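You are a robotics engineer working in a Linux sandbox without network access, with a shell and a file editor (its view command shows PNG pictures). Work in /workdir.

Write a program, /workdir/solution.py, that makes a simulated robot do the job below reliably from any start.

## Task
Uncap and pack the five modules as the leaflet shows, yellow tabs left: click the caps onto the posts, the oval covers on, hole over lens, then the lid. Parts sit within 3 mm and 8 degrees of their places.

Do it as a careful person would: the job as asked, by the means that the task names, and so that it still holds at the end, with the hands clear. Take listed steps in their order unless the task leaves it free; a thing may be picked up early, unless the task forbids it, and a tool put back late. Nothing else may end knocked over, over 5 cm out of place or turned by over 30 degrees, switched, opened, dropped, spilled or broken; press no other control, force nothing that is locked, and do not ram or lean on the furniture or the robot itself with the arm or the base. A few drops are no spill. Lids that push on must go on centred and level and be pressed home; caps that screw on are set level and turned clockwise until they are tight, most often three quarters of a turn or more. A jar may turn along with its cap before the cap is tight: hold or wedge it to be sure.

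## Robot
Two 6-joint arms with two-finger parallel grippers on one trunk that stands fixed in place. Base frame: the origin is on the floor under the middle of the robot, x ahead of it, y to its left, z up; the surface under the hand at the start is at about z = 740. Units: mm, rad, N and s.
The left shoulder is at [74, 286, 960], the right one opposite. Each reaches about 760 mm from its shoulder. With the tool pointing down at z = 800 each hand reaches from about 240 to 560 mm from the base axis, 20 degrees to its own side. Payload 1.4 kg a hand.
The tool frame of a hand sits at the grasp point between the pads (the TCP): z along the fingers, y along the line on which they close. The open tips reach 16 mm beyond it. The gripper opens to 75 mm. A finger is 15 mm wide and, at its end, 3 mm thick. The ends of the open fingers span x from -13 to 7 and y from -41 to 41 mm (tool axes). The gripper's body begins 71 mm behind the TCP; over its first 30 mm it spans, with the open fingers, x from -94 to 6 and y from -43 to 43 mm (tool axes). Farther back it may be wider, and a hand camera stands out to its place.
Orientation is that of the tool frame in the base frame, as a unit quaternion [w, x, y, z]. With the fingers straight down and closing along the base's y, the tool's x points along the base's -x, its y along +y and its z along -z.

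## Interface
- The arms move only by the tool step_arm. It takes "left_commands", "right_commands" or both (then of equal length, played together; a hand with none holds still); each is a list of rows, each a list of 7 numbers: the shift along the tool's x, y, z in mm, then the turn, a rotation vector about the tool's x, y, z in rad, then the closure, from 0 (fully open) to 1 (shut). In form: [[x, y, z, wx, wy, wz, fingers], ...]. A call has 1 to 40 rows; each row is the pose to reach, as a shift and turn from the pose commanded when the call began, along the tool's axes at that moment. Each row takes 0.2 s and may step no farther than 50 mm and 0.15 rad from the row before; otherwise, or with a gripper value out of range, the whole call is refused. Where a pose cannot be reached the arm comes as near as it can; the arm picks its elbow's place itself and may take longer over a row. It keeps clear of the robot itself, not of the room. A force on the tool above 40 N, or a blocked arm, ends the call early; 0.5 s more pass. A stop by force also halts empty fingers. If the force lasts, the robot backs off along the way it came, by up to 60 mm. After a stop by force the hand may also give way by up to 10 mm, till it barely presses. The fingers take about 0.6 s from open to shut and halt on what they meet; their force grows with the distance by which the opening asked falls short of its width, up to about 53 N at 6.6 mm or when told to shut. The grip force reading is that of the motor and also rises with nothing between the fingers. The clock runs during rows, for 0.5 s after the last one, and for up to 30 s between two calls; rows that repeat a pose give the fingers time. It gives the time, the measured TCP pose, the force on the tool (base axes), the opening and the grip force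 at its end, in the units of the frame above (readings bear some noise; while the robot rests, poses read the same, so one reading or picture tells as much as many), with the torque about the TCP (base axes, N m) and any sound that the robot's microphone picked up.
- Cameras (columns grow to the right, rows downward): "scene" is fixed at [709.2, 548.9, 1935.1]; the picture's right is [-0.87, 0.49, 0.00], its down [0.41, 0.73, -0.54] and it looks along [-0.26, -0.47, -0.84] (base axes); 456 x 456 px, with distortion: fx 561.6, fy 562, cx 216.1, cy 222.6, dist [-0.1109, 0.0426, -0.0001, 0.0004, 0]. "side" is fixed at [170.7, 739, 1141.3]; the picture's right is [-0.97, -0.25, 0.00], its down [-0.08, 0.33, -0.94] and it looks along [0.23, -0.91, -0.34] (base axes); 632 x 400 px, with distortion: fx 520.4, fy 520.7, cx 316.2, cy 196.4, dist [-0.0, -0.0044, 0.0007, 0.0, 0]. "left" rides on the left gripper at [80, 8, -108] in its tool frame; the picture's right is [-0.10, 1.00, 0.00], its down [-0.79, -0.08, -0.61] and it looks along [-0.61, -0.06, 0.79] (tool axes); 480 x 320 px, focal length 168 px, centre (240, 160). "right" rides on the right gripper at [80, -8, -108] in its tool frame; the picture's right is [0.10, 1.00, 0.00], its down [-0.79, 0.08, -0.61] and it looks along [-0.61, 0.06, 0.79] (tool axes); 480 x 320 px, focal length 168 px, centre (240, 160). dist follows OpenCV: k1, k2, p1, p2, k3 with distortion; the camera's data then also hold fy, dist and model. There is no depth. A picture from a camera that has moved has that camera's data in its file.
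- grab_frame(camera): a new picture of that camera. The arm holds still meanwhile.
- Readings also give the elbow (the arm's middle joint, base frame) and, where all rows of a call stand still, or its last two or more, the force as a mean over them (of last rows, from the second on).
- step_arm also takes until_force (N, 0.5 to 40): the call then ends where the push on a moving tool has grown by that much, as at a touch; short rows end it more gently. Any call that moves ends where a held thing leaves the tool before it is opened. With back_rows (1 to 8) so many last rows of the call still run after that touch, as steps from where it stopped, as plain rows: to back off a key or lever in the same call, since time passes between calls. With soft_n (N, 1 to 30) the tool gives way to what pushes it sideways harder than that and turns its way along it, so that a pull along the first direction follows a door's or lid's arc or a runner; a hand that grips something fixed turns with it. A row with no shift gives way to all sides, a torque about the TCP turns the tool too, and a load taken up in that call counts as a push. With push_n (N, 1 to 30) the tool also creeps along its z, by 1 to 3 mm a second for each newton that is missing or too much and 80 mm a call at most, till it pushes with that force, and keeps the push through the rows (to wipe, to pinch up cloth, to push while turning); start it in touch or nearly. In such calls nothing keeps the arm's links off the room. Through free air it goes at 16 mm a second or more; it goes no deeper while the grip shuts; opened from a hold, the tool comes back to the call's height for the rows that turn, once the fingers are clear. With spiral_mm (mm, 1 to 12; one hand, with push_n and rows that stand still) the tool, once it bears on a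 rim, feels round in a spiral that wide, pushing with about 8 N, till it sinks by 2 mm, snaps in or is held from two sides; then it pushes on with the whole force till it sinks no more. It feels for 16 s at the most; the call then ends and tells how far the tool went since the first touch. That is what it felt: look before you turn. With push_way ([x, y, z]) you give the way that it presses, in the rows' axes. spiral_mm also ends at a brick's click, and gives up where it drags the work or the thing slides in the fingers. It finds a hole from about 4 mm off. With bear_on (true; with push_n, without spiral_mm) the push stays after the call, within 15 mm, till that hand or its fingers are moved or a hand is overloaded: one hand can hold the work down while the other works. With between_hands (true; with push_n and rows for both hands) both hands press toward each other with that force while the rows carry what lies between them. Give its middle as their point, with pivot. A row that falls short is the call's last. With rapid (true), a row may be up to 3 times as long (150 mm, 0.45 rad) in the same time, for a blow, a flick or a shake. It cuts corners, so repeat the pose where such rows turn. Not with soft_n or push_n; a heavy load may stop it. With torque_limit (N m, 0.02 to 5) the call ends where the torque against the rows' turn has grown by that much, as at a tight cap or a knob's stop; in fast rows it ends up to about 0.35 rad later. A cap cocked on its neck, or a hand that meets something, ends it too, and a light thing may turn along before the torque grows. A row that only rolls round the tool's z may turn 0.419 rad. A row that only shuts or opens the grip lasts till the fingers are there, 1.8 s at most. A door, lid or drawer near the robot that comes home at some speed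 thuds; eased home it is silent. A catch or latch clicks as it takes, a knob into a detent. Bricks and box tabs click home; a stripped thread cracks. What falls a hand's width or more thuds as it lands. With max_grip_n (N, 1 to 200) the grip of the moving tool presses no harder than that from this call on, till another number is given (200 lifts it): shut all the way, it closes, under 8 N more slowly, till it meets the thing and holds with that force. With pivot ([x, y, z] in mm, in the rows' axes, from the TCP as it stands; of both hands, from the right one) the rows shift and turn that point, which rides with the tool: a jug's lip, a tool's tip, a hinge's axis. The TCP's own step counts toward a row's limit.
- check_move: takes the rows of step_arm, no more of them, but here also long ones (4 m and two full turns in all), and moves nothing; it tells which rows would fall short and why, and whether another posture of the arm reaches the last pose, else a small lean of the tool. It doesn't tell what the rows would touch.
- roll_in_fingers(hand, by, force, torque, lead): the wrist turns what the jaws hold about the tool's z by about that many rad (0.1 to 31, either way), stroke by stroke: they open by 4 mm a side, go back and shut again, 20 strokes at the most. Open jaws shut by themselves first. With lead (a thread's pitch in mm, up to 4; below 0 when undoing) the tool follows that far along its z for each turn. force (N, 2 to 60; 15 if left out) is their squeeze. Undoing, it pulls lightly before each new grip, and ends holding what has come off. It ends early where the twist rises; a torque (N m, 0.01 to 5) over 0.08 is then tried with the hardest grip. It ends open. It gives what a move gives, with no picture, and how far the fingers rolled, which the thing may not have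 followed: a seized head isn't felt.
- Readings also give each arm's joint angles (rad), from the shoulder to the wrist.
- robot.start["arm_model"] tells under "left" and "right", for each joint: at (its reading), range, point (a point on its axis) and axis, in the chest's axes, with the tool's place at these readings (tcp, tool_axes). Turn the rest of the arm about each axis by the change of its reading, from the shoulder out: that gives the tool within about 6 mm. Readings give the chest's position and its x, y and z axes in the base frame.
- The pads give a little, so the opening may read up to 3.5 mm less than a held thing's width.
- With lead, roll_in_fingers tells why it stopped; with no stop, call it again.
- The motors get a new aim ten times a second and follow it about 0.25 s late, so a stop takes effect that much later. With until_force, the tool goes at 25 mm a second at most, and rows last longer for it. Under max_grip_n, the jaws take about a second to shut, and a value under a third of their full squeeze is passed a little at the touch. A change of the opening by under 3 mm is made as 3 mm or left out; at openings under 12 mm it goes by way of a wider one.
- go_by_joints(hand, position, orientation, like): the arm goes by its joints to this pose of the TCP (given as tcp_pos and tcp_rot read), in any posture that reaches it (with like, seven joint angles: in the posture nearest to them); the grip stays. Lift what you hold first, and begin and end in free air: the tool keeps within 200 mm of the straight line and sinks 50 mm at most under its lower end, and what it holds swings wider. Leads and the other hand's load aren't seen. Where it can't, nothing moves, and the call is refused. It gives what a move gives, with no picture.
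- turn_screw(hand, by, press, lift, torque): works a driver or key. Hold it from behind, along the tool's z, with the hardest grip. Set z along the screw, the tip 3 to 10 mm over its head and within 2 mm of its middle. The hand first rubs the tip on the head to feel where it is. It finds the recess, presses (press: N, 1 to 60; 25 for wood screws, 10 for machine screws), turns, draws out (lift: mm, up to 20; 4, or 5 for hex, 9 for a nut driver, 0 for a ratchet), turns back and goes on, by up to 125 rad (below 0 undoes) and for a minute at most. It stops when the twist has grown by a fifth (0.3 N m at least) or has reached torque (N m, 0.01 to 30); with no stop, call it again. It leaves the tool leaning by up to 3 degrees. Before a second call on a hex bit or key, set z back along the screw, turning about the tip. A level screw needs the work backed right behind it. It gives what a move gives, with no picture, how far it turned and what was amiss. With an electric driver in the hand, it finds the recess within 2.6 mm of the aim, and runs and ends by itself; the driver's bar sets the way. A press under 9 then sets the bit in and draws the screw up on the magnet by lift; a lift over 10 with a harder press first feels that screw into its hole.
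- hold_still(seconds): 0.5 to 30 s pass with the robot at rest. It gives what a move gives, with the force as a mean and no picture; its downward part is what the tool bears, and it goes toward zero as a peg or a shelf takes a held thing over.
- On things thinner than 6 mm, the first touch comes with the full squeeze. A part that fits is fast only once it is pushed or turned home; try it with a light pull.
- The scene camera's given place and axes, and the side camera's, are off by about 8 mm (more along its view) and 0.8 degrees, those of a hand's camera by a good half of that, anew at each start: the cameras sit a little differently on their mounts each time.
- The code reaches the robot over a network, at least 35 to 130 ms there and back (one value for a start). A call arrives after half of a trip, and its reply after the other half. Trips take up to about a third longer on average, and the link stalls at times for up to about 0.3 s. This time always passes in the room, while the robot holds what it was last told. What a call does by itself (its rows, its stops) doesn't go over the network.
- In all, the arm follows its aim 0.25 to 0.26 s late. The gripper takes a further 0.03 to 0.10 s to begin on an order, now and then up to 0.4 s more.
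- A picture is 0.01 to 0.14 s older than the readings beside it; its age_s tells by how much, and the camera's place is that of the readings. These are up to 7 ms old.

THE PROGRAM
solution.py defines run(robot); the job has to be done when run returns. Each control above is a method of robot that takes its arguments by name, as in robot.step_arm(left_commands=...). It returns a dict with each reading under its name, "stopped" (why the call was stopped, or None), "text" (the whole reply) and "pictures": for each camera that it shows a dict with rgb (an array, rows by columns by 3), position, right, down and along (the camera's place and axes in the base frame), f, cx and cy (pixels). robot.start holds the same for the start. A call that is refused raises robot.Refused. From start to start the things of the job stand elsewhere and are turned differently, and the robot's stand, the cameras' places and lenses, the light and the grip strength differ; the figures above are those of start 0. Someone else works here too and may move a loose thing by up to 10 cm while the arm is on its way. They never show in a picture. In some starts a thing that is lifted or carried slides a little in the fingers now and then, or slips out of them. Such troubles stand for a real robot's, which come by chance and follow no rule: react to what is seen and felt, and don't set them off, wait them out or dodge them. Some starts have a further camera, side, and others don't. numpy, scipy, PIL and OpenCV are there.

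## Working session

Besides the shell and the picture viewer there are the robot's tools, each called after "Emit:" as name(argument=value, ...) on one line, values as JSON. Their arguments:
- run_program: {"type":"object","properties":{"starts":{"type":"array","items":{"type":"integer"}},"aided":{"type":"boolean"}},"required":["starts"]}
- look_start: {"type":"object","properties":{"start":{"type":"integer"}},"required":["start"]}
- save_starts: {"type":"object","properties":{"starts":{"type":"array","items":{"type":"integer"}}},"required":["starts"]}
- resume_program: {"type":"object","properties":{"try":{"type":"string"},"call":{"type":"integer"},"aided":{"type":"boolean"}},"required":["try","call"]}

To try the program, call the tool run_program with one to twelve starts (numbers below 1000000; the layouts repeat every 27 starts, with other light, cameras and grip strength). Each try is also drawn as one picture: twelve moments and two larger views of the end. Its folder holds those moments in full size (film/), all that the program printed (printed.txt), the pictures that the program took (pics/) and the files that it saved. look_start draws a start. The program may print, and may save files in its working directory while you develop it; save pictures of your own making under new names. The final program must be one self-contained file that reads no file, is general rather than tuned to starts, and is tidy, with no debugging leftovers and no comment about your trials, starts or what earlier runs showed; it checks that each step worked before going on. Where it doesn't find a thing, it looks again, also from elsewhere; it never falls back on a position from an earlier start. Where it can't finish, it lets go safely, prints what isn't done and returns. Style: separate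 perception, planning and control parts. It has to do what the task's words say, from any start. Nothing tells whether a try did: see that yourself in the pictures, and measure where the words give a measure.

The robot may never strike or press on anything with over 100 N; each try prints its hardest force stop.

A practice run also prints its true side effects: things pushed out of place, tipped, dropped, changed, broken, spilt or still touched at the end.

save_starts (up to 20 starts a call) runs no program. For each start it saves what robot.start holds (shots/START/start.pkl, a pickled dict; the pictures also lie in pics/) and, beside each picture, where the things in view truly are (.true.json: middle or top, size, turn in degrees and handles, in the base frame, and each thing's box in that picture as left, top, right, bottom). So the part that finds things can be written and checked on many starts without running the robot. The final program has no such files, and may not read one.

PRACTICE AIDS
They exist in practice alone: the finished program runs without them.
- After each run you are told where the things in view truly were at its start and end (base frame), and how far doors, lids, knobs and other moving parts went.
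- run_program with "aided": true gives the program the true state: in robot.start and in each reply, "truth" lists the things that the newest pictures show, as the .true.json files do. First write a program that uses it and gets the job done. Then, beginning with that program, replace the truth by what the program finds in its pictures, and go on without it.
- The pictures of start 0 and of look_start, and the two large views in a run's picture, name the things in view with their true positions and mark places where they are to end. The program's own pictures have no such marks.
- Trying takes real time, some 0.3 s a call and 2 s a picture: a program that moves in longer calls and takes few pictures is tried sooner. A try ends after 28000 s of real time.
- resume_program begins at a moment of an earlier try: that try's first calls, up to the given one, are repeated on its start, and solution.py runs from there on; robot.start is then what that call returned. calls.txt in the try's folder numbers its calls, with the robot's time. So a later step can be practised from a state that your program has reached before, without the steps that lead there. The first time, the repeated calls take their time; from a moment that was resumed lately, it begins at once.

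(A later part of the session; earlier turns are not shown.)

```bash
cd /workdir && cat src/g_skills.py
```

```text
# ======================================================================================
# Control: looking, taking, handing over and pressing home
# ======================================================================================

class Seating:
    """How a kind of thing goes into its seat."""

    def __init__(self, entry, inside, leeway, squareness, push):
        self.entry = entry                  # how far it goes in
        self.inside = inside                # how much of that it has to have gone before it may be pushed
        self.leeway = np.array(leeway)      # how well it has to be aimed, along its x and y
        self.squareness = squareness        # the weights of errors in tilt and in turn, in mm per rad
        self.push = push                    # the force that takes it home


SEATINGS = {BLISTER: Seating(5.0, 1.6, (0.45, 0.45), (50, 110), 4.0), CAP: Seating(9.3, -2.0, (0.7, 0.7), (20, 0), 27.0),
            MODULE: Seating(11.0, 1.2, (0.7, 0.7), (25, 25), 4.0), COVER: Seating(8.2, 0.4, (0.3, 0.6), (35, 35), 27.0),
            LID: Seating(6.5, 1.6, (0.35, 0.35), (20, 160), 19.0)}
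FEELING = 1.6 * np.array([(0, 0), (0, 0), (1, -1), (-1, -1), (0, 1), (1, 1), (-1, 1), (0, -2), (2, 0), (-2, 0)])


class Hands:
    """What the two arms can do with the things of the scene."""

    CALIBRATION_VIEWS = [(0, 15, 290, 18), (35, 25, 240, 15), (-35, 25, 240, 15), (0, 35, 210, 12), (0, 5, 230, 30),
                         (50, 5, 220, 22), (-50, 10, 220, 22), (0, 20, 200, 16)]    # turn, lean, distance, off centre

    def __init__(self, robot):
        self.link, self.calibration = Link(robot), Calibration()
        self.left, self.right = self.arms = [Arm(self.link, side, self.calibration) for side in ("left", "right")]
        self.scene = Scene()
        self.planner = Planner(self.scene, self.arms)
        self.met = {}       # the postures in which the hands last met

    # ---- getting about

    def travel(self, arm, goal, rest=3):
        reply = arm.follow(self.planner.route(arm, goal), rest)
        self.carry_along()
        if reply["stopped"] or np.linalg.norm((arm.tool - goal)[:3, 3]) > 15:
            raise Trouble(f"the {arm.side} hand did not get through: {reply['stopped']}")

    def move(self, arm, goal, speed=60.0, rest=3):
        reply = arm.move(goal, speed, rest)
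        self.carry_along()
        if reply["stopped"]:
            raise Trouble(f"the {arm.side} hand was stopped: {reply['stopped']}")
        return reply

    def view(self, arm, target, distance, turn=0.0, lean=0.0, off=16 * DEG, tried=()):
        """Take the hand to where its camera sees the target; false if that cannot be done."""
        tool = self.planner.view(arm, target, distance, turn, lean, off, tried)
        with contextlib.suppress(Trouble):
            if tool is not None:
                self.travel(arm, tool)
                return True
        return False

    def stand_by(self, arm):
        station = arm.station(-0.5, 300, 900)
        if np.linalg.norm((arm.tool - station)[:3, 3]) > 30:
            self.travel(arm, station, 0)

    def rise(self, arm):
        """Draw a hand that is down among the things slowly up, so that it drags none of them along."""
        depth = SAFE_Z - 10 - self.planner.lowest(arm, arm.tool)
        if depth > 3:
            self.move(arm, raised(arm.tool, min(depth, 20)), 20, 0)

    def carry_along(self):
        for arm in self.arms:
            if arm.load:
                arm.load.pose = arm.tool @ arm.load_pose

    # ---- looking

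    def look(self, arm, at_other=False):
        """A shot from the hand's camera; the plate, if it is in view, corrects the arm's pose."""
        self.carry_along()
        shot, other = arm.look(), self.planner.other(arm).hulls()
        shape, hulls = self.scene.landmark()
        clear = shot.masked(hulls + other)
        if np.linalg.norm(shot.eye - apply(self.scene.plate, [-40, 0, 0])) < 300 and clear.share_seen(shape, self.scene.plate) > 0.4:
            fit = fit_shape(clear, shape, self.scene.plate, [4, 4, 4, 0.02, 0.02, 0.02], reaches=(6, 4, 2.5, 1.5))
            before = arm.tool  # DEV
            if fit.share > 0.6 and fit.matched > 50:
                arm.learn_from_plate(shot, fit)
                self.carry_along()
            dbg('    plate', fit.matched, '%.2f' % fit.share, (arm.tool - before)[:3, 3])  # DEV
        return shot if at_other else shot.masked(other)

    def calibrate(self, arm):
        """Learn the arm's errors from views of the plate; gives the shots that showed it."""
        shots = []
        for turn, lean, distance, off in self.CALIBRATION_VIEWS:
            if self.view(arm, apply(self.scene.plate, [-35, 0, 8]), distance, turn * DEG, lean * DEG, off * DEG):
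                shot = arm.look().masked(self.planner.other(arm).hulls())
                fit = search_plate(shot, BARE_PLATE, self.scene.plate)
                if fit.share > 0.6 and arm.learn_from_plate(shot, fit) < Calibration.OUTLIER:
                    self.scene.plate = self.calibration.plate()
                    shots.append(shot)
                dbg('  cal', arm.side, fit.matched, '%.2f' % fit.share, len(shots))  # DEV
        return shots

    def sight(self, arm, thing, reach):
        """Look at a loose thing and bring its pose up to date; false if it does not show."""
        shot = self.look(arm).masked(self.scene.clutter(thing), 1)
        if not thing.refine(shot, reach):
            return False
        thing.find_front(shot)
        show(self, 'sight', thing)  # DEV
        return True

    def recognise(self, arm, thing):
        """The same for a first close look: the thing may lie otherwise, or be something else, than it seemed."""
        shot = self.look(arm).masked(self.scene.clutter(thing), 1)
        thing.doubt()
        if len(thing.kinds) > 1 or thing.kind.upright is COVER:
            found = self.scene.identify([shot], thing.pose, thing.kinds, 12)
            if found is None:
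                return False
            agree = np.sign(found.pose[:3, 0] @ thing.pose[:3, 0])
            front = found.front + agree * thing.front * (found.kind is thing.kind)
            thing.kind, thing.kinds, thing.pose, thing.front = found.kind, (found.kind,), found.pose, front
        if not thing.refine(shot, 12, span(24 * DEG, 8 * DEG) if thing.kind.period else [0]):
            return False
        thing.find_front(shot)
        show(self, 'recognise', thing)  # DEV
        return True

    def look_over(self, arm, thing, grip):
        """Recognise the thing from beside its grasp; from other sides too, since a glare may hide its outline."""
        for tool in self.planner.side_views(arm, thing.level @ grip):
            self.travel(arm, tool)
            if self.recognise(arm, thing):
                return
        raise Lost(thing, "is not where it was")

    def inspect(self, arm, thing):
        """Look at a thing in its seat from aslant, if need be with the other hand too; true if it shows as it should."""
        target, expected, other, eyes = thing.place + 10 * UP, thing.pose, self.planner.other(arm), []
        for looker, turn, lean in ((arm, 0, 28), (arm, 25, 18), (other, 0, 28), (arm, -25, 18)):
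            self.stand_by(self.planner.other(looker))
            turn = self.planner.square_on(looker, target) + turn * DEG
            if self.view(looker, target, 230 if thing.kind.long else 150, turn, lean * DEG, tried=eyes):
                thing.pose, shot = expected, self.look(looker)
                eyes.append(shot.eye)
                seen = thing.shows_seated(shot.masked(self.scene.clutter(thing), 0) if thing.kind is BLISTER else shot)
                show(self, 'inspect %s %.1f' % (seen, thing.footing), thing)  # DEV
                if seen:
                    self.stand_by(other)
                    return True
        return False

    def check_seat(self, arm, thing):
        if self.inspect(arm, thing):
            return
        if thing.kind is BLISTER:
            thing.seat, thing.propped = None, True
            raise Trouble("the blister does not lie flat in its nest")
        raise Lost(thing, "is not in its seat")

    def feel_load(self, arm):
        thing = arm.load
        if thing and arm.width < thing.kind.thinnest - 5:
            arm.load = None
            raise Lost(thing, "slipped out of the fingers")

    def check_load(self, arm, fresh=False):
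        """See that the load is still in the fingers, and how it sits there; gives the shot."""
        self.feel_load(arm)
        thing, kind, turns, shot = arm.load, arm.load.kind, [0.0], self.look(arm)
        if kind is MODULE and not fresh:    # its outline is lost in the shade of a pocket
            return shot
        if fresh and kind.oval and DEG < abs(kind.askew(inverse(arm.load_pose))) < 60 * DEG:
            turns = np.linspace(0, kind.askew(inverse(arm.load_pose)), 9)
        spread = [0.8, 0.2, 0.8, 0.01, 0.03, 0.03] if fresh else [0.15, 0.15, 0.15, 0.005, 0.02, 0.015]
        spin, sinking = np.kron(np.eye(2), arm.load_pose[:3, :3]), np.r_[thing.pose[2, :3], 0, 0, 0]
        before = thing.pose  # DEV
        for reach, wider, enough in ((float(len(turns) > 1), 1, 0.4 if kind is COVER and not fresh else 0.6), (7.0, 4, 0.6)):
            thing.doubt((spin.T @ np.diag(np.square(spread)) @ spin + 0.7 * np.outer(sinking, sinking)) * wider ** 2)
            if thing.refine(shot, reach, turns, enough=0.5 if kind is LID else enough):
                if kind is MODULE:
                    thing.find_front(shot, 7 * DEG)
                arm.load_pose = inverse(arm.tool) @ thing.pose
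                dbg('    in hand', wider, inverse(arm.tool)[:3, :3] @ (thing.pose - before)[:3, 3], pose_step(inverse(before) @ thing.pose)[3:] / DEG, 'askew %.1f' % (kind.askew(inverse(arm.load_pose)) / DEG))  # DEV
                show(self, 'held', thing)  # DEV
                return shot
        raise Trouble(f"the {kind.name} has shifted in the fingers")

    # ---- taking and letting go

    def close_on(self, arm, thing, squeeze):
        grip = inverse(thing.pose) @ arm.tool
        width, opening = thing.kind.width(grip), arm.width
        if thing.kind is COVER and abs(thing.kind.askew(grip)) > 10 * DEG:      # a hard squeeze could shoot it away as it turns
            arm.set_width(0, max_grip_n=5)
        arm.set_width(0, max_grip_n=squeeze)
        dbg('    closed', arm.width, 'expected %.1f' % width)  # DEV
        if not thing.kind.thinnest - 5 < arm.width < width + 3:
            arm.set_width(opening)
            raise Trouble(f"the fingers did not close on the {thing.kind.name}")
        arm.load, arm.load_pose = thing, inverse(arm.tool) @ thing.pose
        if thing.kind.long or thing.kind is MODULE and arm.width < MODULE.thinnest + 1:
            arm.load_pose = inverse(thing.kind.squared(inverse(arm.load_pose)))
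        arm.load_pose[1, 3] = 0.0

    def let_go(self, arm, gap=4.0):
        self.carry_along()
        arm.set_width(arm.width + 1 + 2 * gap)
        arm.load = None

    def approach(self, thing, plan_for):
        """Bring a hand close over the thing, as the plan has it, which is made anew if the thing lies otherwise."""
        for attempt in range(4):
            plan, kind, before = plan_for(thing), thing.kind, thing.pose
            if plan.arm is None:
                raise Lost(thing, "seems to be out of reach")
            arm, grip = plan.arm, plan.grasp.grips
            dbg('  plan', kind.name, arm.side, 'cost %.1f' % plan.cost, 'final', plan.final, 'lean %.0f' % (180 - tilt_of(grip) / DEG), 'askew %.0f' % (kind.askew(grip) / DEG), 'open %.1f' % plan.grasp.openings, None if plan.goal is None else plan.goal[:3, 3])  # DEV
            self.stand_by(self.planner.other(arm))
            arm.closure = 1 - plan.grasp.openings / Arm.OPEN
            self.look_over(arm, thing, grip)
            if thing.kind.name != kind.name:
                raise Trouble(f"what seemed a {kind.name} is a {thing.kind.name}")
            if self.unmoved(thing, before):
                clear, seen = max(kind.height - apply(grip, TIP_CORNER)[2], 0), False
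                for height in (clear + 18, clear + 5):
                    self.move(arm, raised(thing.level @ grip, height))
                    seen |= self.sight(arm, thing, 3)
                if (seen or attempt > 0) and self.unmoved(thing, before, 1.6):
                    return plan
        raise Trouble(f"the {thing.kind.name} does not show clearly")

    @staticmethod
    def unmoved(thing, before, leeway=1.0):
        """Whether a plan for the thing's former pose still holds. The ends of the clear lid show only roughly."""
        change = pose_step(inverse(before) @ thing.pose)
        return np.linalg.norm(change[:2] / [4 if thing.kind is LID else 1, 1]) < 5 * leeway and abs(change[5]) < 10 * DEG * leeway

    def feel_top(self, arm, thing, goal):
        """Touch the thing's top with shut fingers; puts its height right, and gives the change."""
        opening, top = Arm.OPEN * (1 - arm.closure), thing.place[2] + thing.kind.height
        touching = raised(goal, top - apply(goal, TIP_CORNER)[2])
        self.move(arm, raised(touching, 8), 40)
        arm.settle(raised(touching, 8), 1.5, 3, (1, 1, 0.2, 10, 10, 10))
        arm.set_width(5)
        self.move(arm, raised(touching, -7), 20)
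        change = float(np.clip(hand_points(arm.tool, arm.width)[:, 2].min() + Arm.GIVE - top, -4, 4))
        dbg('    top %.1f' % (hand_points(arm.tool, arm.width)[:, 2].min() - top), (arm.tool - touching)[:3, 3], arm.force)  # DEV
        self.move(arm, raised(touching, change + 6), 40, 0)
        arm.set_width(opening)
        thing.pose = raised(thing.pose, change)
        return change

    def grip(self, thing, plan_for):
        """Shut a hand on a thing where it lies; gives that arm."""
        plan = self.approach(thing, plan_for)
        arm, goal, gap = plan.arm, thing.level @ plan.grasp.grips, plan.grasp.gaps
        if thing.kind is CAPPED:    # the fingers must take the cap alone, or their squeeze may pop it off
            goal = raised(goal, self.feel_top(arm, thing, goal))
        arm.settle(raised(goal, (arm.tool - goal)[2, 3]), 0.3 * gap + 0.6, 4, (1, 1, 0.2, 10, 10, 10))
        dbg('    hovering', (arm.tool - goal)[:3, 3])  # DEV
        self.move(arm, goal, 30)
        dbg('    arrived', (arm.tool - goal)[:3, 3])  # DEV
        arm.settle(goal, 2.0 if thing.kind is LID else min(0.3 * gap + 0.2, 1.0))
        dbg('    settled', (arm.tool - goal)[:3, 3])  # DEV
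        self.close_on(arm, thing, thing.kind.squeeze)
        return arm

    def lift(self, arm):
        self.move(arm, raised(arm.tool, 22), 50)
        self.check_load(arm, fresh=True)
        overhang = ROBOT_FRONT + 15 - arm.load.hull[:, 0].min()
        if overhang > 0:
            self.move(arm, shifted(arm.tool, [overhang, 0, 0]), 40, 0)
        return arm

    def take(self, thing, plan_for):
        """Pick a thing up; gives the arm that has it."""
< truncated lines 283-312 >
...rm, self.planner.side_views(arm, self.holding(arm, goal), behind=True)[0])
            if self.scene.note_strangers(self.look(arm).masked([thing.hull], 4), goal[:3, 3]):
                return False
        self.travel(arm, self.holding(arm, goal, 28))
        self.feel_load(arm)
        self.look(arm)
        self.move(arm, self.holding(arm, goal, -3), 25)
        self.relax(arm)
        dbg('    stands', (thing.pose - goal)[:3, 3])  # DEV
        if thing.place[2] < goal[2, 3] + 7:
            return True
        self.scene.strangers.append(Block(goal, thing.kind.size[0] + 12, thing.kind.size[1] + 12, 20))
        self.move(arm, raised(arm.tool, 20), 30, 0)
        return False

    def set_down(self, arm, goal):
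        """Leave the load on this spot, or on another if that is taken."""
        thing = arm.load
        self.stand_by(self.planner.other(arm))
        goals = (self.planner.parking(arm) if attempt else goal for attempt in range(4))
        goal = next((goal for goal in goals if self.lower_onto(arm, goal)), None)
        if goal is None:
            raise Trouble(f"there is no free spot for the {thing.kind.name}")
        self.let_go(arm)
        thing.pose, thing.propped = flat_pose(*thing.place[:2], goal[2, 3], yaw_of(thing.pose)), False
        self.move(arm, raised(arm.tool, 40))
        self.recognise(arm, thing)

    def lay_down(self, arm):
        """Get rid of the load, whichever way up it is held, close over a free spot."""
        self.stand_by(self.planner.other(arm))
        tool, spots = arm.station(0.0, 330, 900), self.planner.free_spots(arm.load)[0][:, :3, 3]
        spot = spots[np.linalg.norm(spots - tool[:3, 3], axis=1).argmin()]
        tool = pose(spot, tool[:3, :3])
        tool = raised(tool, spot[2] - self.planner.lowest(arm, tool) - 6)
        self.travel(arm, tool)
        self.let_go(arm)
        self.move(arm, raised(arm.tool, 40))

    def find_foot(self, arm, spot):
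        """Stand the load on a known floor for a moment: one camera cannot tell how deep in the fingers it sits."""
        thing = arm.load
        self.travel(arm, self.holding(arm, spot, 12))
        self.check_load(arm)
        self.move(arm, self.holding(arm, spot, -6), 15)
        ray = thing.place - self.look(arm).eye
        error = ray * (spot[2, 3] - thing.place[2]) / ray[2]
        dbg('    foot', error, 'tips %.1f' % (hand_points(arm.tool, arm.width)[:, 2].min() - spot[2, 3]), arm.force)  # DEV
        if np.linalg.norm(error) < 6:
            arm.load_pose = inverse(arm.tool) @ shifted(thing.pose, error)
        self.move(arm, raised(arm.tool, 26), 40, 0)

    def take_aim(self, arm, goal, aside, below):
        """Hold the load square, where a dip will take it into the mouth of its seat; gives that mouth.

        A module below it is loose in its pocket, so its place is taken from every new picture.
        """
        kind, seating, mouth = arm.load.kind, SEATINGS[arm.load.kind], goal
        tilt, gap = hook(kind, inverse(arm.load_pose)), 6.0 if kind is COVER else 4.5
        for attempt in range(7):
            shot = self.check_load(arm)
            if below:
                tracked = track_tab(shot, below.pose)
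                below.pose = below.pose if tracked is None else tracked
                goal = raised(below.pose, COVER_ON_MODULE)
            mouth, point = raised(goal, seating.entry) @ pose([*(aside * seating.leeway), 0]), arm.load_pose[:3, 3]
            start = self.holding(arm, shifted(mouth, -gap * arm.downward(point)) @ tilt)
            if np.linalg.norm((start - arm.tool)[:3, 3]) > 4.5:
                self.move(arm, raised(start, 1), 30)
                continue
            square = arm.settle(start, 1.0, 4, (0.12, 0.12, 0.12, *np.repeat(seating.squareness, (2, 1))))
            if arm.aim_dip(point, mouth, gap, seating.leeway) and (square or attempt > 3):
                break
        return mouth

    def work_in(self, arm, goal, below=None):
        """Dip the load gently into its seat, or a little beside that if it does not go in, and push it down."""
        thing, seating, clicks = arm.load, SEATINGS[arm.load.kind], self.link.clicks
        for attempt, aside in enumerate(FEELING):
            if attempt == 0 or below and attempt % 3 == 0:
                if below:
                    self.check_seat(arm, below)
                over = raised(below.pose, COVER_ON_MODULE) if below else goal
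                self.travel(arm, self.holding(arm, over @ hook(thing.kind, inverse(arm.load_pose)), seating.entry + 18))
            n = _logged.n  # DEV
            mouth = self.take_aim(arm, goal, aside, below)
            checkpoint(self, arm=arm.side, goal=goal) if not aside.any() else 0  # DEV
            arm.dip(arm.load_pose[:3, 3], mouth[2, 3] - (5.5 if thing.kind is COVER else 4.0))
            if self.link.clicks > clicks:
                return
            self.check_load(arm)
            dbg('    DIP', thing.kind.name, aside, 'calls', _logged.n - n, (pose_step(inverse(mouth) @ thing.pose) / [1, 1, 1, DEG, DEG, DEG]).round(1), '%.1f' % (thing.footing - mouth[2, 3]), pair(thing.place) if below else '')  # DEV
            if thing.footing < mouth[2, 3] - seating.inside and self.push_in(arm, goal):
                return
            self.move(arm, raised(arm.tool, max(mouth[2, 3] - thing.place[2], 0) + 6), 20)
        raise Trouble(f"the {thing.kind.name} finds no way into its seat")

    def push_in(self, arm, goal):
        """Take the load the rest of the way; true if it clicks or is seen to be down."""
        thing, force, clicks = arm.load, SEATINGS[arm.load.kind].push, self.link.clicks
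        self.move(arm, self.holding(arm, goal, -1), 12)
        if self.link.clicks == clicks:
            self.push(arm, -force * UP, thing.place, (0.3, 0.5, 0.7, 0.85, 1.0) if force > 5 else (1.0,))
        self.relax(arm)
        try:
            self.check_load(arm)
        except Trouble:
            if self.link.clicks == clicks:
                raise
        dbg('    DOWN', thing.kind.name, (pose_step(inverse(goal) @ thing.pose) / [1, 1, 1, DEG, DEG, DEG]).round(1), '%.1f' % (thing.footing - goal[2, 3]), self.link.clicks - clicks)  # DEV
        return self.link.clicks > clicks or thing.footing < goal[2, 3] + 0.45 * SEATINGS[thing.kind].entry

    def centre(self, arm, goal):
        """Slide a covered module to the middle of its pocket."""
        with contextlib.suppress(Trouble):
            for _ in range(3):
                if np.linalg.norm((arm.load.place - goal[:3, 3])[:2]) < 1.3 and abs(yaw_of(inverse(goal) @ arm.load.pose)) < 3 * DEG:
                    return
                arm.settle(self.holding(arm, goal, 1.0), 0.9, 5)
                self.check_load(arm)
                dbg('    centred', (pose_step(inverse(goal) @ arm.load.pose) / [1, 1, 1, DEG, DEG, DEG]).round(1))  # DEV

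    def measure_lid(self, arm):
        """See exactly how the clear lid sits in the fingers: it shows best before a red tray."""
        for tool in self.planner.over_tray(arm):
            self.travel(arm, tool)
            self.feel_load(arm)
            frame = gauge_lid(self.look(arm), arm.load.pose)
            if frame is not None:
                dbg('    gauged', pose_step(inverse(arm.load.pose) @ frame) / [1, 1, 1, DEG, DEG, DEG])  # DEV
                arm.load_pose = inverse(arm.tool) @ frame
                return

    def hover(self, arm, goal, height):
        """Hold the lid exactly over its seat, where there is but a millimetre of play."""
        self.travel(arm, self.holding(arm, goal, height + 32))
        self.look(arm)
        self.move(arm, self.holding(arm, goal, height + 1), 20)
        for _ in range(5):
            self.look(arm)
            if arm.settle(self.holding(arm, goal, height), 0.45, 8, (1, 1, 0.3, 20, 20, 70)):
                break
        self.feel_load(arm)
        self.carry_along()
        dbg('    hovers', pose_step(inverse(goal) @ arm.load.pose) / [1, 1, 1, DEG, DEG, DEG])  # DEV
        checkpoint(self, arm=arm.side, goal=goal)  # DEV

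    def press_home(self, thing, wipe=0):
        """Press on the top of a thing with the shut finger tips; true if it clicked.

        With wipe (1 or -1) the tips first draw it lightly to and fro along its length, for it to drop into place.
        """
        plan, top = self.planner.press(thing), thing.level
        if plan.arm is None:
            raise Trouble(f"no hand can press the {thing.kind.name} home")
        arm, clicks, point = plan.arm, self.link.clicks, apply(top, thing.kind.height * UP)
        self.stand_by(self.planner.other(arm))
        arm.closure = 1.0
        self.travel(arm, raised(top @ plan.grasp.grips, 14))
        self.look(arm)
        self.move(arm, top @ plan.grasp.grips, 20)
        light = 6.0 * abs(wipe)
        for change in [-light * UP] + [wipe * sideways * top[:3, 0] for sideways in (6.0, -14.0, 8.0)] if wipe else ():
            self.push(arm, change, point, (0.5, 1.0))
        if self.link.clicks == clicks:
            self.push(arm, (light - SEATINGS[thing.kind].push) * UP, point)
        self.relax(arm)
        self.move(arm, raised(arm.tool, 25), 60, 0)
        return self.link.clicks > clicks

    # ---- from hand to hand

    def join(self, holder, kind, shape, squeeze):
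        """Let the other hand take hold of the holder's load from the far side, where it shows this shape."""
        thing, taker = holder.load, self.planner.other(holder)
        place, grasp = self.planner.meeting(holder, Grasps.facing(kind, inverse(holder.load_pose)))
        side = -np.sign(grasp.grips[2, 2])
        dbg('  meeting', place[:3, 3], place[:3, 2])  # DEV
        self.travel(holder, place @ inverse(holder.load_pose))
        self.check_load(holder)
        seen = Thing(kind, thing.pose)
        seen.doubt([4, 4, 3, 0.01, 0.01, 0.2])

        def waiting(behind, aside=0.0):
            return seen.pose @ pose(behind * side * UP + aside) @ grasp.grips

        def see(reach, turns=(0.0,)):
            before = seen.pose
            if not seen.refine(self.look(taker, True), reach, turns, shape):
                raise Trouble(f"the {taker.side} hand does not see the {thing.kind.name} in the other")
            grasp.grips = flat_pose(0, 0, 0, -yaw_of(inverse(before) @ seen.pose)) @ grasp.grips
            dbg('    taker sees', pose_step(inverse(thing.pose) @ seen.pose) / [1, 1, 1, DEG, DEG, DEG], np.sqrt(np.diag(seen.covariance))[:3])  # DEV

        taker.closure = 1 - grasp.openings / Arm.OPEN
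        self.travel(taker, waiting(45))
        with self.backing_off(taker):
            see(12, np.arange(0, np.pi, 10 * DEG) if shape is CONTACTS else [0.0])
            corner = min(apply(grasp.grips, [TIP_CORNER, TIP_CORNER * [-1, 1, 1]]), key=lambda corner: side * corner[2])
            overlap, centred = side * ((0.0 if side < 0 else kind.height) - corner[2]), corner * [-1, -1, 0]
            self.move(taker, waiting(overlap + 10, centred))
            see(3)

            in_holder = inverse(holder.tool) @ seen.pose
            taker.set_width(12)
            self.move(taker, waiting(overlap - 7, centred), 20)
            gap = side * (inverse(holder.tool @ in_holder) @ taker.tool - grasp.grips)[2, 3] - overlap
            dbg('    touch: gap %.1f' % gap, 'holder moved', (holder.tool @ in_holder - seen.pose)[:3, 3], taker.force, holder.force)  # DEV
            in_holder = in_holder @ pose(side * gap * UP)
            seen.pose = holder.tool @ in_holder
            self.move(taker, waiting(overlap + 8, centred), 40, 0)
            taker.set_width(grasp.openings)

            seen.pose = holder.tool @ in_holder
            seen.doubt([2, 2, 0.3, 0.005, 0.005, 0.03])
            see(3)
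            self.move(taker, waiting(0), 25)
            taker.settle(waiting(0), 1.0)
            self.feel_load(holder)
            self.close_on(taker, seen, squeeze)
        return seen

    @contextlib.contextmanager
    def backing_off(self, arm):
        """If anything goes wrong near the other hand, this one draws back the way it came."""
        try:
            yield
        except Trouble:
            self.draw_back(arm, -arm.tool[:3, 2])
            raise

    def draw_back(self, arm, way, distance=45.0):
        self.move(arm, shifted(arm.tool, distance * way), 50, 0)

    def pull_apart(self, holder, taker):
        """Draw the holder's part off the taker's, along the axis of the latter."""
        axis, before = taker.load.pose[:3, 2], holder.tool - taker.tool
        popped = self.push(holder, 50 * axis, holder.load.place, (0.11, 0.22, 0.33, 0.45, 0.6, 0.8, 1.0))
        if not popped and ((holder.tool - taker.tool - before)[:3, 3] @ axis < 12 or taker.width < 18):
            self.relax(holder)
            self.let_go(taker, 8)
            self.draw_back(taker, -axis)
            raise Trouble("the cap does not come off")
        self.draw_back(holder, axis)

    def hand_back(self, giver):
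        """Pass a module that is held from below to the other hand, in the postures in which they met."""
        module, taker = giver.load, self.planner.other(giver)
        give, take = (arm.tool_at(*self.met[arm.side]) for arm in (giver, taker))
        place = give @ giver.load_pose
        axis = place[:3, 2]
        take = place @ self.planner.square_grip(taker, MODULE, place, inverse(place) @ take)
        taker.closure = 1 - 48 / Arm.OPEN
        self.stand_by(taker)
        self.travel(giver, shifted(give, -20 * axis), 0)
        self.move(giver, give)
        giver.settle(give)
        self.feel_load(giver)
        self.travel(taker, shifted(take, 60 * axis))
        with self.backing_off(taker):
            self.move(taker, shifted(take, 20 * axis), 50)
            taker.settle(shifted(take, 20 * axis), 1.5, 4)
            before = module.pose
            module.find_front(self.look(taker, True))
            giver.load_pose = giver.load_pose @ inverse(before) @ module.pose
            self.close_on_head(taker, module, take, axis)
        self.let_go(giver, 8)
        self.draw_back(giver, -axis)
        self.stand_by(giver)
        return taker

    def close_on_head(self, arm, module, grip, axis):
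        """Take a module by its head; where the fingers meet its wider base, they try again farther out."""
        for out in (1.0, 3.0, 5.0, 7.0, 9.0, -2.0):
            self.move(arm, shifted(grip, out * axis), 25)
            arm.settle(shifted(grip, out * axis), 1.0, 5)
            self.carry_along()
            with contextlib.suppress(Trouble):
                self.close_on(arm, module, MODULE.squeeze)
                height = CAPPED.low + 0.5 if out == 1 else MODULE.low    # that of the tips: after a miss they are just above the base
                arm.load_pose = arm.load_pose @ pose((apply(inverse(arm.load_pose), TIP_CORNER)[2] - height) * UP)
                return
        raise Trouble("the fingers do not close on the module's head")
```

```bash
cd /workdir && sed -n 283,314p src/g_skills.py; echo ....; grep -n "TROUBLE\|DROP\|CRASH" runs/056_start587/dev.txt | cut -c1-150; echo; grep -n "TROUBLE\|DROP\|CRASH" runs/056_start590/dev.txt | cut -c1-150;  echo; grep -n "TROUBLE\|DROP\|CRASH" runs/056_start602/dev.txt | cut -c1-150; echo;  sed -n 205,310p runs/056_start602/dev.txt | cut -c1-170
```

```text
        return self.lift(self.grip(thing, plan_for))

    # ---- setting down

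    def push(self, arm, force, point, shares=(0.3, 0.55, 0.8, 1.0)):
        """Push harder and harder; true if something snapped on or popped off."""
        base, lead, last, clicks = arm.aim_q, arm.force_lead(force, point), 0.0, self.link.clicks
        for share in shares:
            aims = base + np.outer([(last + share) / 2, share, share, share], lead)
            reply = arm.send(arm.spaced(np.clip(aims, arm.q - arm.BLOCKED, arm.q + arm.BLOCKED)))
            last = share
            dbg('    push %.0f' % (share * np.linalg.norm(force)), arm.force, arm.tool[:3, 3], arm.width)  # DEV
            if self.link.clicks != clicks or reply["stopped"]:
                break
        return self.link.clicks != clicks

    def relax(self, arm):
        """Ease off a push, slowly at the end: an arm that springs back would pull at its load."""
        arm.send(arm.spaced(arm.q + np.outer(np.linspace(0.9, 0, 9) ** 2, arm.aim_q - arm.q)))
        self.carry_along()

    def holding(self, arm, goal, height=0.0):
        """The tool's pose with the load this high over its goal."""
        return raised(goal @ inverse(arm.load_pose), height)

    def lower_onto(self, arm, goal):
        """Stand the load on a spot; false if something turns out to lie there."""
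        thing = arm.load
        if not thing.kind.long:
            self.travel(arm, self.planner.side_views(arm, self.holding(arm, goal), behind=True)[0])
            if self.scene.note_strangers(self.look(arm).masked([thing.hull], 4), goal[:3, 3]):
                return False
....
343:TROUBLE the cap is not where it was
960:TROUBLE the cover finds no way into its seat
1199:TROUBLE the lid does not click home
1260:TROUBLE the lid does not click home
1324:TROUBLE the lid does not click home
1386:TROUBLE the lid does not click home
1446:TROUBLE the lid does not click home
1507:TROUBLE the lid does not click home
1569:TROUBLE the lid does not click home
1630:TROUBLE the lid does not click home
1692:TROUBLE the lid does not click home
1753:TROUBLE the lid does not click home
1818:TROUBLE the lid does not click home

397:TROUBLE the fingers did not close on the module
416:TROUBLE the module does not show clearly
430:TROUBLE the fingers did not close on the module
904:TROUBLE the cover finds no way into its seat
926:TROUBLE there is no free spot for the cover
1441:TROUBLE the cover finds no way into its seat
1445:TROUBLE the left hand did not get through: stopped in row 10 (left hand): the held thing left the tool; the commanded pose is now the measured on
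1448:TROUBLE the cover slipped out of the fingers

303:TROUBLE the left hand was stopped: stopped in row 9 (left hand): the force on the tool passed its limit at 40 N (the readings are from after the s
307:TROUBLE the robot refused step_arm: row 6 steps farther than a row can; nothing moved
681:TROUBLE the cap has shifted in the fingers
708:TROUBLE the cap has shifted in the fingers
752:TROUBLE the cap has shifted in the fingers
794:TROUBLE the cap has shifted in the fingers
1405:TROUBLE the cover has shifted in the fingers
1617:TROUBLE the cover seems to be out of reach
1663:TROUBLE the cover seems to be out of reach
1680:TROUBLE the lying cover seems to be out of reach
1696:TROUBLE the lying cover seems to be out of reach
1711:TROUBLE the lying cover seems to be out of reach
1726:TROUBLE the lying cover seems to be out of reach
1742:TROUBLE the lying cover seems to be out of reach
1780:TROUBLE the lying cover seems to be out of reach
1797:TROUBLE the lying cover seems to be out of reach
1812:TROUBLE the lying cover seems to be out of reach

    DOWN cap [ 0.4  0.1 -1.   0.3 -0.   0.1] -0.9 1
checkpoint 270 cpu 51
    plate 142 0.72 [ 1.06 -0.28 -0.98]
    closed 13.3 expected 14.0
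    plate 368 0.91 [ 0.13 -0.33  0.33]
    plate 286 0.91 [-0.95 -0.34  0.11]
    stands [-2.16 -0.07 -0.75]
    plate 288 0.90 [0.21 0.3  0.05]
    300 recognise module [413.6  82.4 740.1] yaw -16 err [0.6 1.4 0.1] yaw 2.6 front 1.00
checkpoint 300 cpu 52
  plan capped module left cost 0.0 final False lean 0 askew -0 open 36.8 None
    303 recognise capped module [482.4 357.2 747.2] yaw -17 err [-0.6  0.2 -0.8] yaw -0.0 
  plan capped module left cost 0.0 final False lean 0 askew -0 open 36.8 None
    305 recognise capped module [481.4 356.9 747.5] yaw -17 err [-1.6 -0.1 -0.5] yaw 0.0 
    307 sight capped module [482.6 357.6 748.2] yaw -17 err [-0.4  0.5  0.2] yaw -0.0 
    309 sight capped module [482.9 358.5 748.3] yaw -17 err [-0.1  1.5  0.3] yaw 0.0 
    top -0.4 [-2.49  0.15 -0.31] [-3.2 -0.9  5.9]
    hovering [-1.5   0.99 14.94]
    arrived [-3.95 -0.69 -2.67]
    settled [ 0.56 -0.   -0.15]
    closed 24.1 expected 24.8
    in hand 1 [-0.14  0.05 -0.07] [ 0.02 -0.44 -0.  ] askew 0.0
    321 held capped module [485.1 357.7 773.8] yaw -17 err [-1.1  0.7  1.8] yaw 0.0 
  meeting [380.   0. 870.] [-0.17  0.96  0.22]
    plate 229 0.78 [-0.49  0.27  0.27]
    in hand 1 [-0.07 -0.01 -0.03] [ 0.01 -0.38  0.  ] askew 0.0
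    324 held capped module [377.7   0.8 867.6] yaw -20 err [2.  0.4 1.8] yaw 0.0 
    taker sees [-1.54  0.29  0.99  0.01 -0.03 38.63] [0.24 0.13 2.8 ]
    taker sees [-1.96  0.65  2.31  0.02 -0.02 38.49] [0.25 0.09 2.52]
    touch: gap -0.6 holder moved [-0.29  0.07 -0.04] [-2.  -4.8  1. ] [ 2.   2.1 -2.5]
    taker sees [-0.18  2.23  2.91  0.01 -0.02 38.31] [0.16 0.09 0.3 ]
    closed 24.1 expected 24.8
   # 337 step_arm None ['heard: pop']
    push 5 [ 2.3 -0.8 -1.7] [371.    28.32 874.43] 23.7
    plate 317 0.85 [-0.4   0.07 -0.16]
    in hand 1 [-0.22  0.13 -0.7 ] [-0.05 -0.29  0.  ] askew 0.0
    341 held cap [365.7  57.5 881.5] yaw -20 err [1.8 0.7 1.7] yaw 0.0 
  deliver cap 0 cost 1.0 False
    plate 253 0.90 [ 0.33 -0.18  0.09]
    plate 315 0.88 [-0.43  1.23 -0.11]
    stands [-1.96  2.93  1.58]
    plate 327 0.86 [ 0.04 -0.67  0.07]
    351 recognise cap [412.  141.9 741. ] yaw -120 err [-1.  -0.1  0.4] yaw 0.0 
    closed 27.0 expected 14.0
    closed 13.3 expected 14.1
    stands [-1.23  2.62  1.84]
    382 recognise module [351.   80.9 740.1] yaw -40 err [-1.  -1.2  0.1] yaw 1.2 front 1.00
checkpoint 382 cpu 57
  plan cap left cost 0.6 final True lean 22 askew 0 open 36.8 [569.63  81.63 761.7 ]
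    385 recognise cap [413.2 142.1 741.5] yaw -120 err [0.2 0.1 0.9] yaw 0.0 
    plate 196 0.84 [-0.05  0.35 -0.1 ]
    387 sight cap [413.  141.9 741.2] yaw -120 err [-0.  -0.1  0.6] yaw 0.0 
    plate 149 0.78 [ 0.07  0.07 -0.01]
    389 sight cap [413.  141.8 741.4] yaw -120 err [-0.  -0.2  0.8] yaw -0.0 
    hovering [-2.15 -0.16 14.07]
    arrived [-1.34  0.02 -0.76]
    settled [0.2  0.13 0.06]
    closed 24.4 expected 24.8
    plate 188 0.80 [-0.18  0.45 -0.29]
    in hand 1 [-1.41 -0.03 -1.63] [-1.25  0.11  0.  ] askew 0.0
    395 held cap [413.8 141.7 765.4] yaw -120 err [-0.1  0.6  1.8] yaw -0.0 
  deliver cap 2 cost 0.3 True
    plate 296 0.87 [ 0.14 -0.54  0.76]
    in hand 1 [-0.03  0.06 -0.06] [ 0.32  0.17 -0.  ] askew 0.0
    397 held cap [568.7  81.5 786.7] yaw -179 err [-0.4  2.5  0.1] yaw -0.0 
    plate 294 0.88 [ 0.36 -0.15  0.34]
    in hand 4 [0.23 0.63 0.09] [10.15  5.46  0.  ] askew 0.0
    399 held cap [571.9  81.8 774.6] yaw -180 err [-0.6  3.8 -0.1] yaw -0.0 
    plate 281 0.85 [0. 0. 0.]
    in hand 1 [-0.34 -0.17 -1.32] [-0.22  0.02  0.  ] askew 0.0
    410 held cap [563.3  84.5 769.5] yaw -173 err [ 2.1  0.5 -0.1] yaw 0.0 
    plate 314 0.88 [0.13 0.39 0.19]
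    in hand 1 [-0.34 -0.14 -1.62] [0.71 0.48 0.  ] askew 0.0
    412 held cap [551.1  91.8 770.2] yaw 180 err [-0.9  2.8  1.6] yaw -0.0 
    plate 297 0.85 [0. 0. 0.]
    in hand 1 [-0.   -0.04 -0.11] [0.44 0.28 0.  ] askew 0.0
    414 held cap [529.4 101.2 766.1] yaw -180 err [1.9 2.  3.4] yaw 0.0 
    plate 164 0.53 [0. 0. 0.]
    in hand 1 [ 0.02 -0.07  0.  ] [0.72 0.45 0.  ] askew 0.0
    416 held cap [525.7 102.9 754.8] yaw -179 err [1.2 1.7 4.2] yaw -0.0 
    plate 169 0.54 [0. 0. 0.]
    in hand 1 [-0.01 -0.03 -0.03] [ 0.5   0.33 -0.  ] askew 0.0
    418 held cap [525.  103.2 752.9] yaw -179 err [0.5 2.9 2.2] yaw 0.0 
checkpoint 419 cpu 61
    plate 190 0.53 [0. 0. 0.]
    in hand 1 [-0.04  0.03 -0.13] [ 0.27  0.16 -0.  ] askew 0.0
    421 held cap [528.4 101.4 776.2] yaw -179 err [0.7 2.3 3.6] yaw 0.0 
    DIP cap [0. 0.] calls 25 [ 41.1 -20.1   5.2  -1.7  -3.2   0. ] 5.9 
    plate 184 0.53 [0. 0. 0.]
    in hand 1 [-0.03  0.05  0.01] [ 0.15  0.08 -0.  ] askew 0.0
    423 held cap [524.  103.5 777.5] yaw -179 err [0.4 2.3 2.9] yaw 0.0 
    plate 157 0.54 [0. 0. 0.]
    in hand 1 [-0.01 -0.01 -0.13] [0.66 0.36 0.  ] askew 0.0
    425 held cap [519.6 105.8 752.9] yaw -179 err [1.1 0.6 2.3] yaw -0.0 
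   # 426 step_arm stopped in row 9 (left hand): the force on the tool passed its limit at 40 N (the readings are from after the stop); the commanded pose is now the measu
   # 427 go_by_joints None ['stops so far: 1, the hardest at 40 N']
   # 428 go_by_joints None ['stops so far: 1, the hardest at 40 N']

TROUBLE the left hand was stopped: stopped in row 9 (left hand): the force on the tool passed its limit at 40 N (the readings are from after the stop); the commanded pose
checkpoint 428 cpu 61
   # 429 step_arm None ['stops so far: 1, the hardest at 40 N']

TROUBLE the robot refused step_arm: row 6 steps farther than a row can; nothing moved
checkpoint 429 cpu 61
   # 430 step_arm None ['stops so far: 1, the hardest at 40 N']
   # 431 step_arm None ['stops so far: 1, the hardest at 40 N']
```

```bash
cd /workdir && cat src/z_dev.py; cat lib.py
```

```text
import pickle, time
np.set_printoptions(precision=2, suppress=True, linewidth=170)
import collections as _c
LOG = _c.deque(maxlen=1); _log = open('log.pks', 'wb'); _fits = open('fits.pks', 'wb')
def _packed(e):
    r = e['reply']
    if not r.get('pictures'): return e
    return {**e, 'reply': {**r, 'pictures': {k: {**p, 'rgb': cv2.imencode('.png', p['rgb'], [cv2.IMWRITE_PNG_COMPRESSION, 1])[1].tobytes()} for k, p in r['pictures'].items()}}}
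_out = open('dev.txt', 'w')
def dbg(*a): print(*a, file=_out, flush=True)
_call = Link.call
def _logged(self, name, **k):
    r = _call(self, name, **k); _logged.n += 1
    LOG.append(dict(n=_logged.n, name=name, args=k, reply=r, arms={a.side: dict(tool=a.tool, mount=a.mount, q=a.q.copy(), aim=a.aim_q.copy(), width=a.width) for a in self.arms}, plate=self.arms[0].calibration.plate() if self.arms else None))
    pickle.dump(_packed(LOG[-1]), _log)
    extra = [l for l in r['text'].split('\n') if not l.startswith(('left_', 'right_', 'chest', 'time_s', 'taken', 'left joints', 'right joints', 'truth'))]
    if extra or r['stopped']: dbg('   #', _logged.n, name, r['stopped'], extra)
    return r
_logged.n = 0
Link.call = _logged
_TRUE = {'blister': 'blister strip', 'cap': 'round transport', 'capped module': 'sample', 'module': 'sample', 'cover': 'oval', 'overturned cover': 'oval', 'lid': 'blister lid'}
def show(hands, label, thing, arm=None):
    T = [t for t in LOG[-1]['reply'].get('truth', []) if t['name'].startswith(_TRUE.get(thing.kind.upright.name, '?'))]
    if arm: hands.carry_along()
    text = ''
    if T:
        mid = apply(thing.pose @ thing.kind.rest, [0, 0, {'blister': 6, 'lid': 9.75, 'cap': 5.4, 'cover': 5.15}.get(thing.kind.upright.name, 10)])
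        t = min(T, key=lambda t: np.linalg.norm(mid - t['centre']))
        text = 'err %s yaw %.1f' % ((mid - t['centre']).round(1), wrap(yaw_of(thing.pose) - t.get('yaw', 0) * DEG, thing.kind.period or 1e-9) / DEG)
    dbg('   ', _logged.n, label, thing.kind.name, thing.place.round(1), 'yaw %.0f' % (yaw_of(thing.pose) / DEG), text, 'front %.2f' % thing.front if thing.kind in (MODULE, COVER) else '')
def _kind(name, k=0): return [p for v in (CAP, CAPPED, MODULE, COVER, BLISTER, LID) for p in v.postures if p.name == name][k]
Kind.__reduce__ = lambda self: (_kind, (self.name, [p for p in self.postures if p.name == self.name].index(self)))
def checkpoint(job, **v):
    link = job.link; robot, link.robot = link.robot, None
    pickle.dump((job, v), open('ck%d.pkl' % _logged.n, 'wb')); link.robot = robot; dbg('checkpoint', _logged.n, 'cpu %.0f' % time.process_time())
def restore(robot, run, n):
    import glob
    job, v = pickle.load(open(glob.glob(f'/workdir/runs/{run}*/ck{n}.pkl')[0], 'rb'))
    job.link.robot = robot; _logged.n = n
    return job
import sys as _sys, types as _types
_m = _types.ModuleType('sol'); _sys.modules['sol'] = _m
for _k, _v in list(globals().items()):
    if isinstance(_v, type) and _v.__module__ == __name__: _v.__module__ = 'sol'; setattr(_m, _k, _v)
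_kind.__module__ = 'sol'; _m._kind = _kind
_fit = fit_shape
def fit_shape(shot, shape, start, spread, expected=None, *a, **k):
    f = _fit(shot, shape, start, spread, expected, *a, **k)
    if _sys._getframe(1).f_code.co_name not in ('identify', 'find_mount'):
        pickle.dump(dict(n=_logged.n, camera=shot.camera, hidden=np.packbits(shot.hidden), shape=shape, start=start, spread=spread, expected=expected, pose=f.pose, share=f.share, matched=f.matched, by=_sys._getframe(1).f_code.co_name), _fits)
    return f
def save_log():
    _log.flush(); _fits.flush()
def load_ck(robot, run, n):
    job, v = pickle.load(open(f'/workdir/runs/{run}/ck{n}.pkl', 'rb'))
    job.link.robot = robot; _logged.n = n; job.__dict__.setdefault('disturbed', False)
    return job, v
def pair(near):
    T = LOG[-1]['reply'].get('truth', [])
    c, m = (min((t for t in T if t['name'].startswith(name)), key=lambda t: np.linalg.norm(t['centre'] - near), default=None) for name in ('oval', 'sample'))
    return '?' if not c or not m else 'true %s yaw %d %d tilt %s %s mod %s' % (np.subtract(c['centre'], m['centre']).astype(int), c['yaw'], m['yaw'], c['tilt'], m['tilt'], np.array(m['centre'], int))
import glob,pickle
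for _f in sorted(glob.glob('/workdir/src/[a-y]_*.py')): exec(compile(open(_f).read(),_f,'exec'))
np.set_printoptions(precision=2,suppress=True,linewidth=170)
from truth import *; from mont import mont
class _Pic(dict):
    def __getitem__(s,k):
        v=dict.__getitem__(s,k)
        return cv2.imdecode(np.frombuffer(v,np.uint8),1) if isinstance(v,bytes) else v
def _load(run,name):
    p=sorted(glob.glob(f'/workdir/runs/{run}/{name}.pk?')+glob.glob(f'/workdir/runs/{run}*/{name}.pk?'),key=len)[0]; f=open(p,'rb')
    if p.endswith('l'): return pickle.load(f)
    out=[]
    try:
        while 1: out.append(pickle.load(f))
    except (EOFError,pickle.UnpicklingError): return out
def loadlog(run):
    L=_load(run,'log')
    for e in L:
        if e['reply'].get('pictures'): e['reply']['pictures']={k:_Pic(p) for k,p in e['reply']['pictures'].items()}
    return L
def logshot(e):
    (side,pic),=e['reply']['pictures'].items()
    if side not in e['arms']: return Shot(pic)
    a=e['arms'][side]; return Shot(pic,a['tool']@a['mount']).masked([apply(a['tool'],h) for h in gripper_hulls(a['width'])])
def crop(shot,centre,half=40,s=5,shapes=(),gamma=1.0):
    c=np.round(centre).astype(int); hx,hy=(half,half) if np.isscalar(half) else half
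    im=cv2.getRectSubPix(shot.rgb,(2*hx+1,2*hy+1),(float(c[0]),float(c[1])))
    im=cv2.resize(255*(im/255)**gamma,None,fx=s,fy=s,interpolation=cv2.INTER_CUBIC).clip(0,255).astype(np.uint8)[...,::-1].copy()
    for k,(shape,T) in enumerate(shapes):
        P,t,_,_=shape.edges(apply(inverse(T),shot.eye)); uv=shot.edge_pixels(T,P,t)[0]
        for u in uv[shot.sees(uv)]: cv2.circle(im,tuple((((u-c+[hx,hy]+.5)*s-.5)*16).clip(-1e5,1e5).astype(int)),16,[(0,255,0),(255,0,255),(255,255,0)][k%3],-1,cv2.LINE_AA,4)
    return im
def shape_ba(make,p,ps,views,iters=4,reach=(3,2,1.5,1.5),faint=5,verbose=True):
    """views: list of [shot,pose,spread,expected]"""
    p=np.array(p,float); p0=p.copy(); ps=np.array(ps,float)
    for it in range(iters):
        sh0=make(p); shs=[make(p+1e-3*np.eye(len(p))[k]) for k in range(len(p))]
        H=np.diag(1/ps**2); g=(p-p0)/ps**2; allr=[]; shares=[]
        for v in views:
            shot,T,sp,ex=v[:4]; f=fit_shape(shot,sh0,T,sp,ex,reaches=(reach[min(it,len(reach)-1)],1.5),faintest=faint); v[1]=T=f.pose; shares.append(f.share)
            eye=apply(inverse(T),shot.eye); P,t,ch,po=sh0.edges(eye); uv,n,_=shot.edge_pixels(T,P,t); seen=shot.sees(uv)
            off=np.zeros(len(uv)); h=np.zeros(len(uv))
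            for k in np.unique(ch[seen]):
                m=seen&(ch==k); off[m],h[m]=find_edges(shot.channels[k],uv[m],n[m],reach[min(it,len(reach)-1)],po[m])
            w=(h>faint)*np.minimum(1,h/(3*faint))/(1+(off/.8)**2)**2/.4**2
            Js=[]
            for s in shs:
                Q=s.edges(eye)[0]; d=((shot.project(apply(T,Q))-uv)*n).sum(1)/1e-3 if len(Q)==len(P) else np.zeros(len(P)); Js.append(np.where(abs(d)<20,d,0))
            Js=np.array(Js).T
            Jp=np.array([((shot.project(apply(T@step_pose(1e-4*e),P))-uv)*n).sum(1)/1e-4 for e in np.eye(6)]).T
            A=Jp.T@(Jp*w[:,None])+np.diag(1/np.square(sp)); B=Js.T@(Jp*w[:,None]); gp=Jp.T@(w*-off)+pose_step(inverse(ex)@T)/np.square(sp)
            H=H+Js.T@(Js*w[:,None])-B@np.linalg.solve(A,B.T); g=g+Js.T@(w*-off)-B@np.linalg.solve(A,gp); allr.append(off[h>faint])
        p=p-np.linalg.solve(H,g)
        if verbose and it in(0,iters-1): print(it,p,'mad %.2f share %.2f'%(1.48*np.median(abs(np.concatenate(allr))),np.mean(shares)))
    if verbose: print('  sd',np.sqrt(np.diag(np.linalg.inv(H))))
    return p
def show_views(views,shape,n=24,half=30,s=4,cols=6,gamma=.6,out='v/a.png',step=1):
    mont([crop(v[0],v[0].project(apply(v[1],shape.corners.mean(0))),half,s,[(shape,v[1])],gamma) for v in views[::step][:n]],cols,out)
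def last_pics(run,n=6,cols=2,s=1.5,skip=0,box=None,gamma=1.,out='v/a.png'):
    P=[e for e in loadlog(run) if e['name']=='grab_frame']; P=P[len(P)-n-skip:len(P)-skip]; ims=[]
    for e in P:
        (k,p),=e['reply']['pictures'].items(); im=p['rgb'][...,::-1]
        if box and k in('left','right'): im=im[box[1]:box[3],box[0]:box[2]]; f=s
        else: f=s*((box[2]-box[0]) if box else 480)/im.shape[1]
        ims.append(cv2.resize((255*(im/255.)**gamma).astype(np.uint8),None,fx=f,fy=f,interpolation=cv2.INTER_CUBIC))
    mont(ims,cols,out,['%d %s'%(e['n'],e['args']['camera']) for e in P])
def hand_shots(run,skip=16):
    return [(e,logshot(e)) for e in [e for e in loadlog(run) if e['name']=='grab_frame' and e['args']['camera'] in('left','right')][skip:]]
def tpose(t): return flat_pose(*t['centre'][:2],t['foot_top_z'][0],t['yaw']*DEG)
def vis(sh,shape,T):
    P=shape.edges(apply(inverse(T),sh.eye))[0]; W=apply(T,P); return (sh.sees(sh.project(W))&(apply(inverse(sh.camera),W)[:,2]>30)).mean()
import sys as _s, types as _t
_m=_t.ModuleType('sol'); _s.modules['sol']=_m
def _kind(name, k=0): return [p for v in (CAP, CAPPED, MODULE, COVER, BLISTER, LID) for p in v.postures if p.name == name][k]
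for _k,_v in list(globals().items()):
    if isinstance(_v,type) or _k=='_kind': setattr(_m,_k,_v)
def loadfits(run):
    Lg={e['n']:e for e in loadlog(run)}; F=_load(run,'fits')
    class D(dict):
        def shot(s):
            e=Lg[s['n']]; (k,p),=e['reply']['pictures'].items(); sh=Shot(p,s['camera']); sh.hidden=np.unpackbits(s['hidden'])[:sh.hidden.size].reshape(sh.hidden.shape); return sh
        def truth(s): return Lg[s['n']]['reply'].get('truth',[])
    return [D(f) for f in F if f['n'] in Lg and Lg[f['n']]['name']=='grab_frame']
def show_fits(F,half=30,s=5,cols=6,gamma=.6,start=False):
    ims=[]
    for f in F:
        sh=f.shot(); ims.append(crop(sh,sh.project(apply(f['pose'],f['shape'].corners.mean(0))),half,s,[(f['shape'],f['pose'])]+([(f['shape'],f['start'])] if start else []),gamma))
    mont(ims,cols,'v/a.png',['%d %.2f %d'%(f['n'],f['share'],f['matched']) for f in F])
def ck(run,n):
    return pickle.load(open(glob.glob(f'/workdir/runs/{run}*/ck{n}.pkl')[0],'rb'))[0]
def dbg(*a): print(*a)
def show(*a): pass
def checkpoint(*a,**k): pass
```

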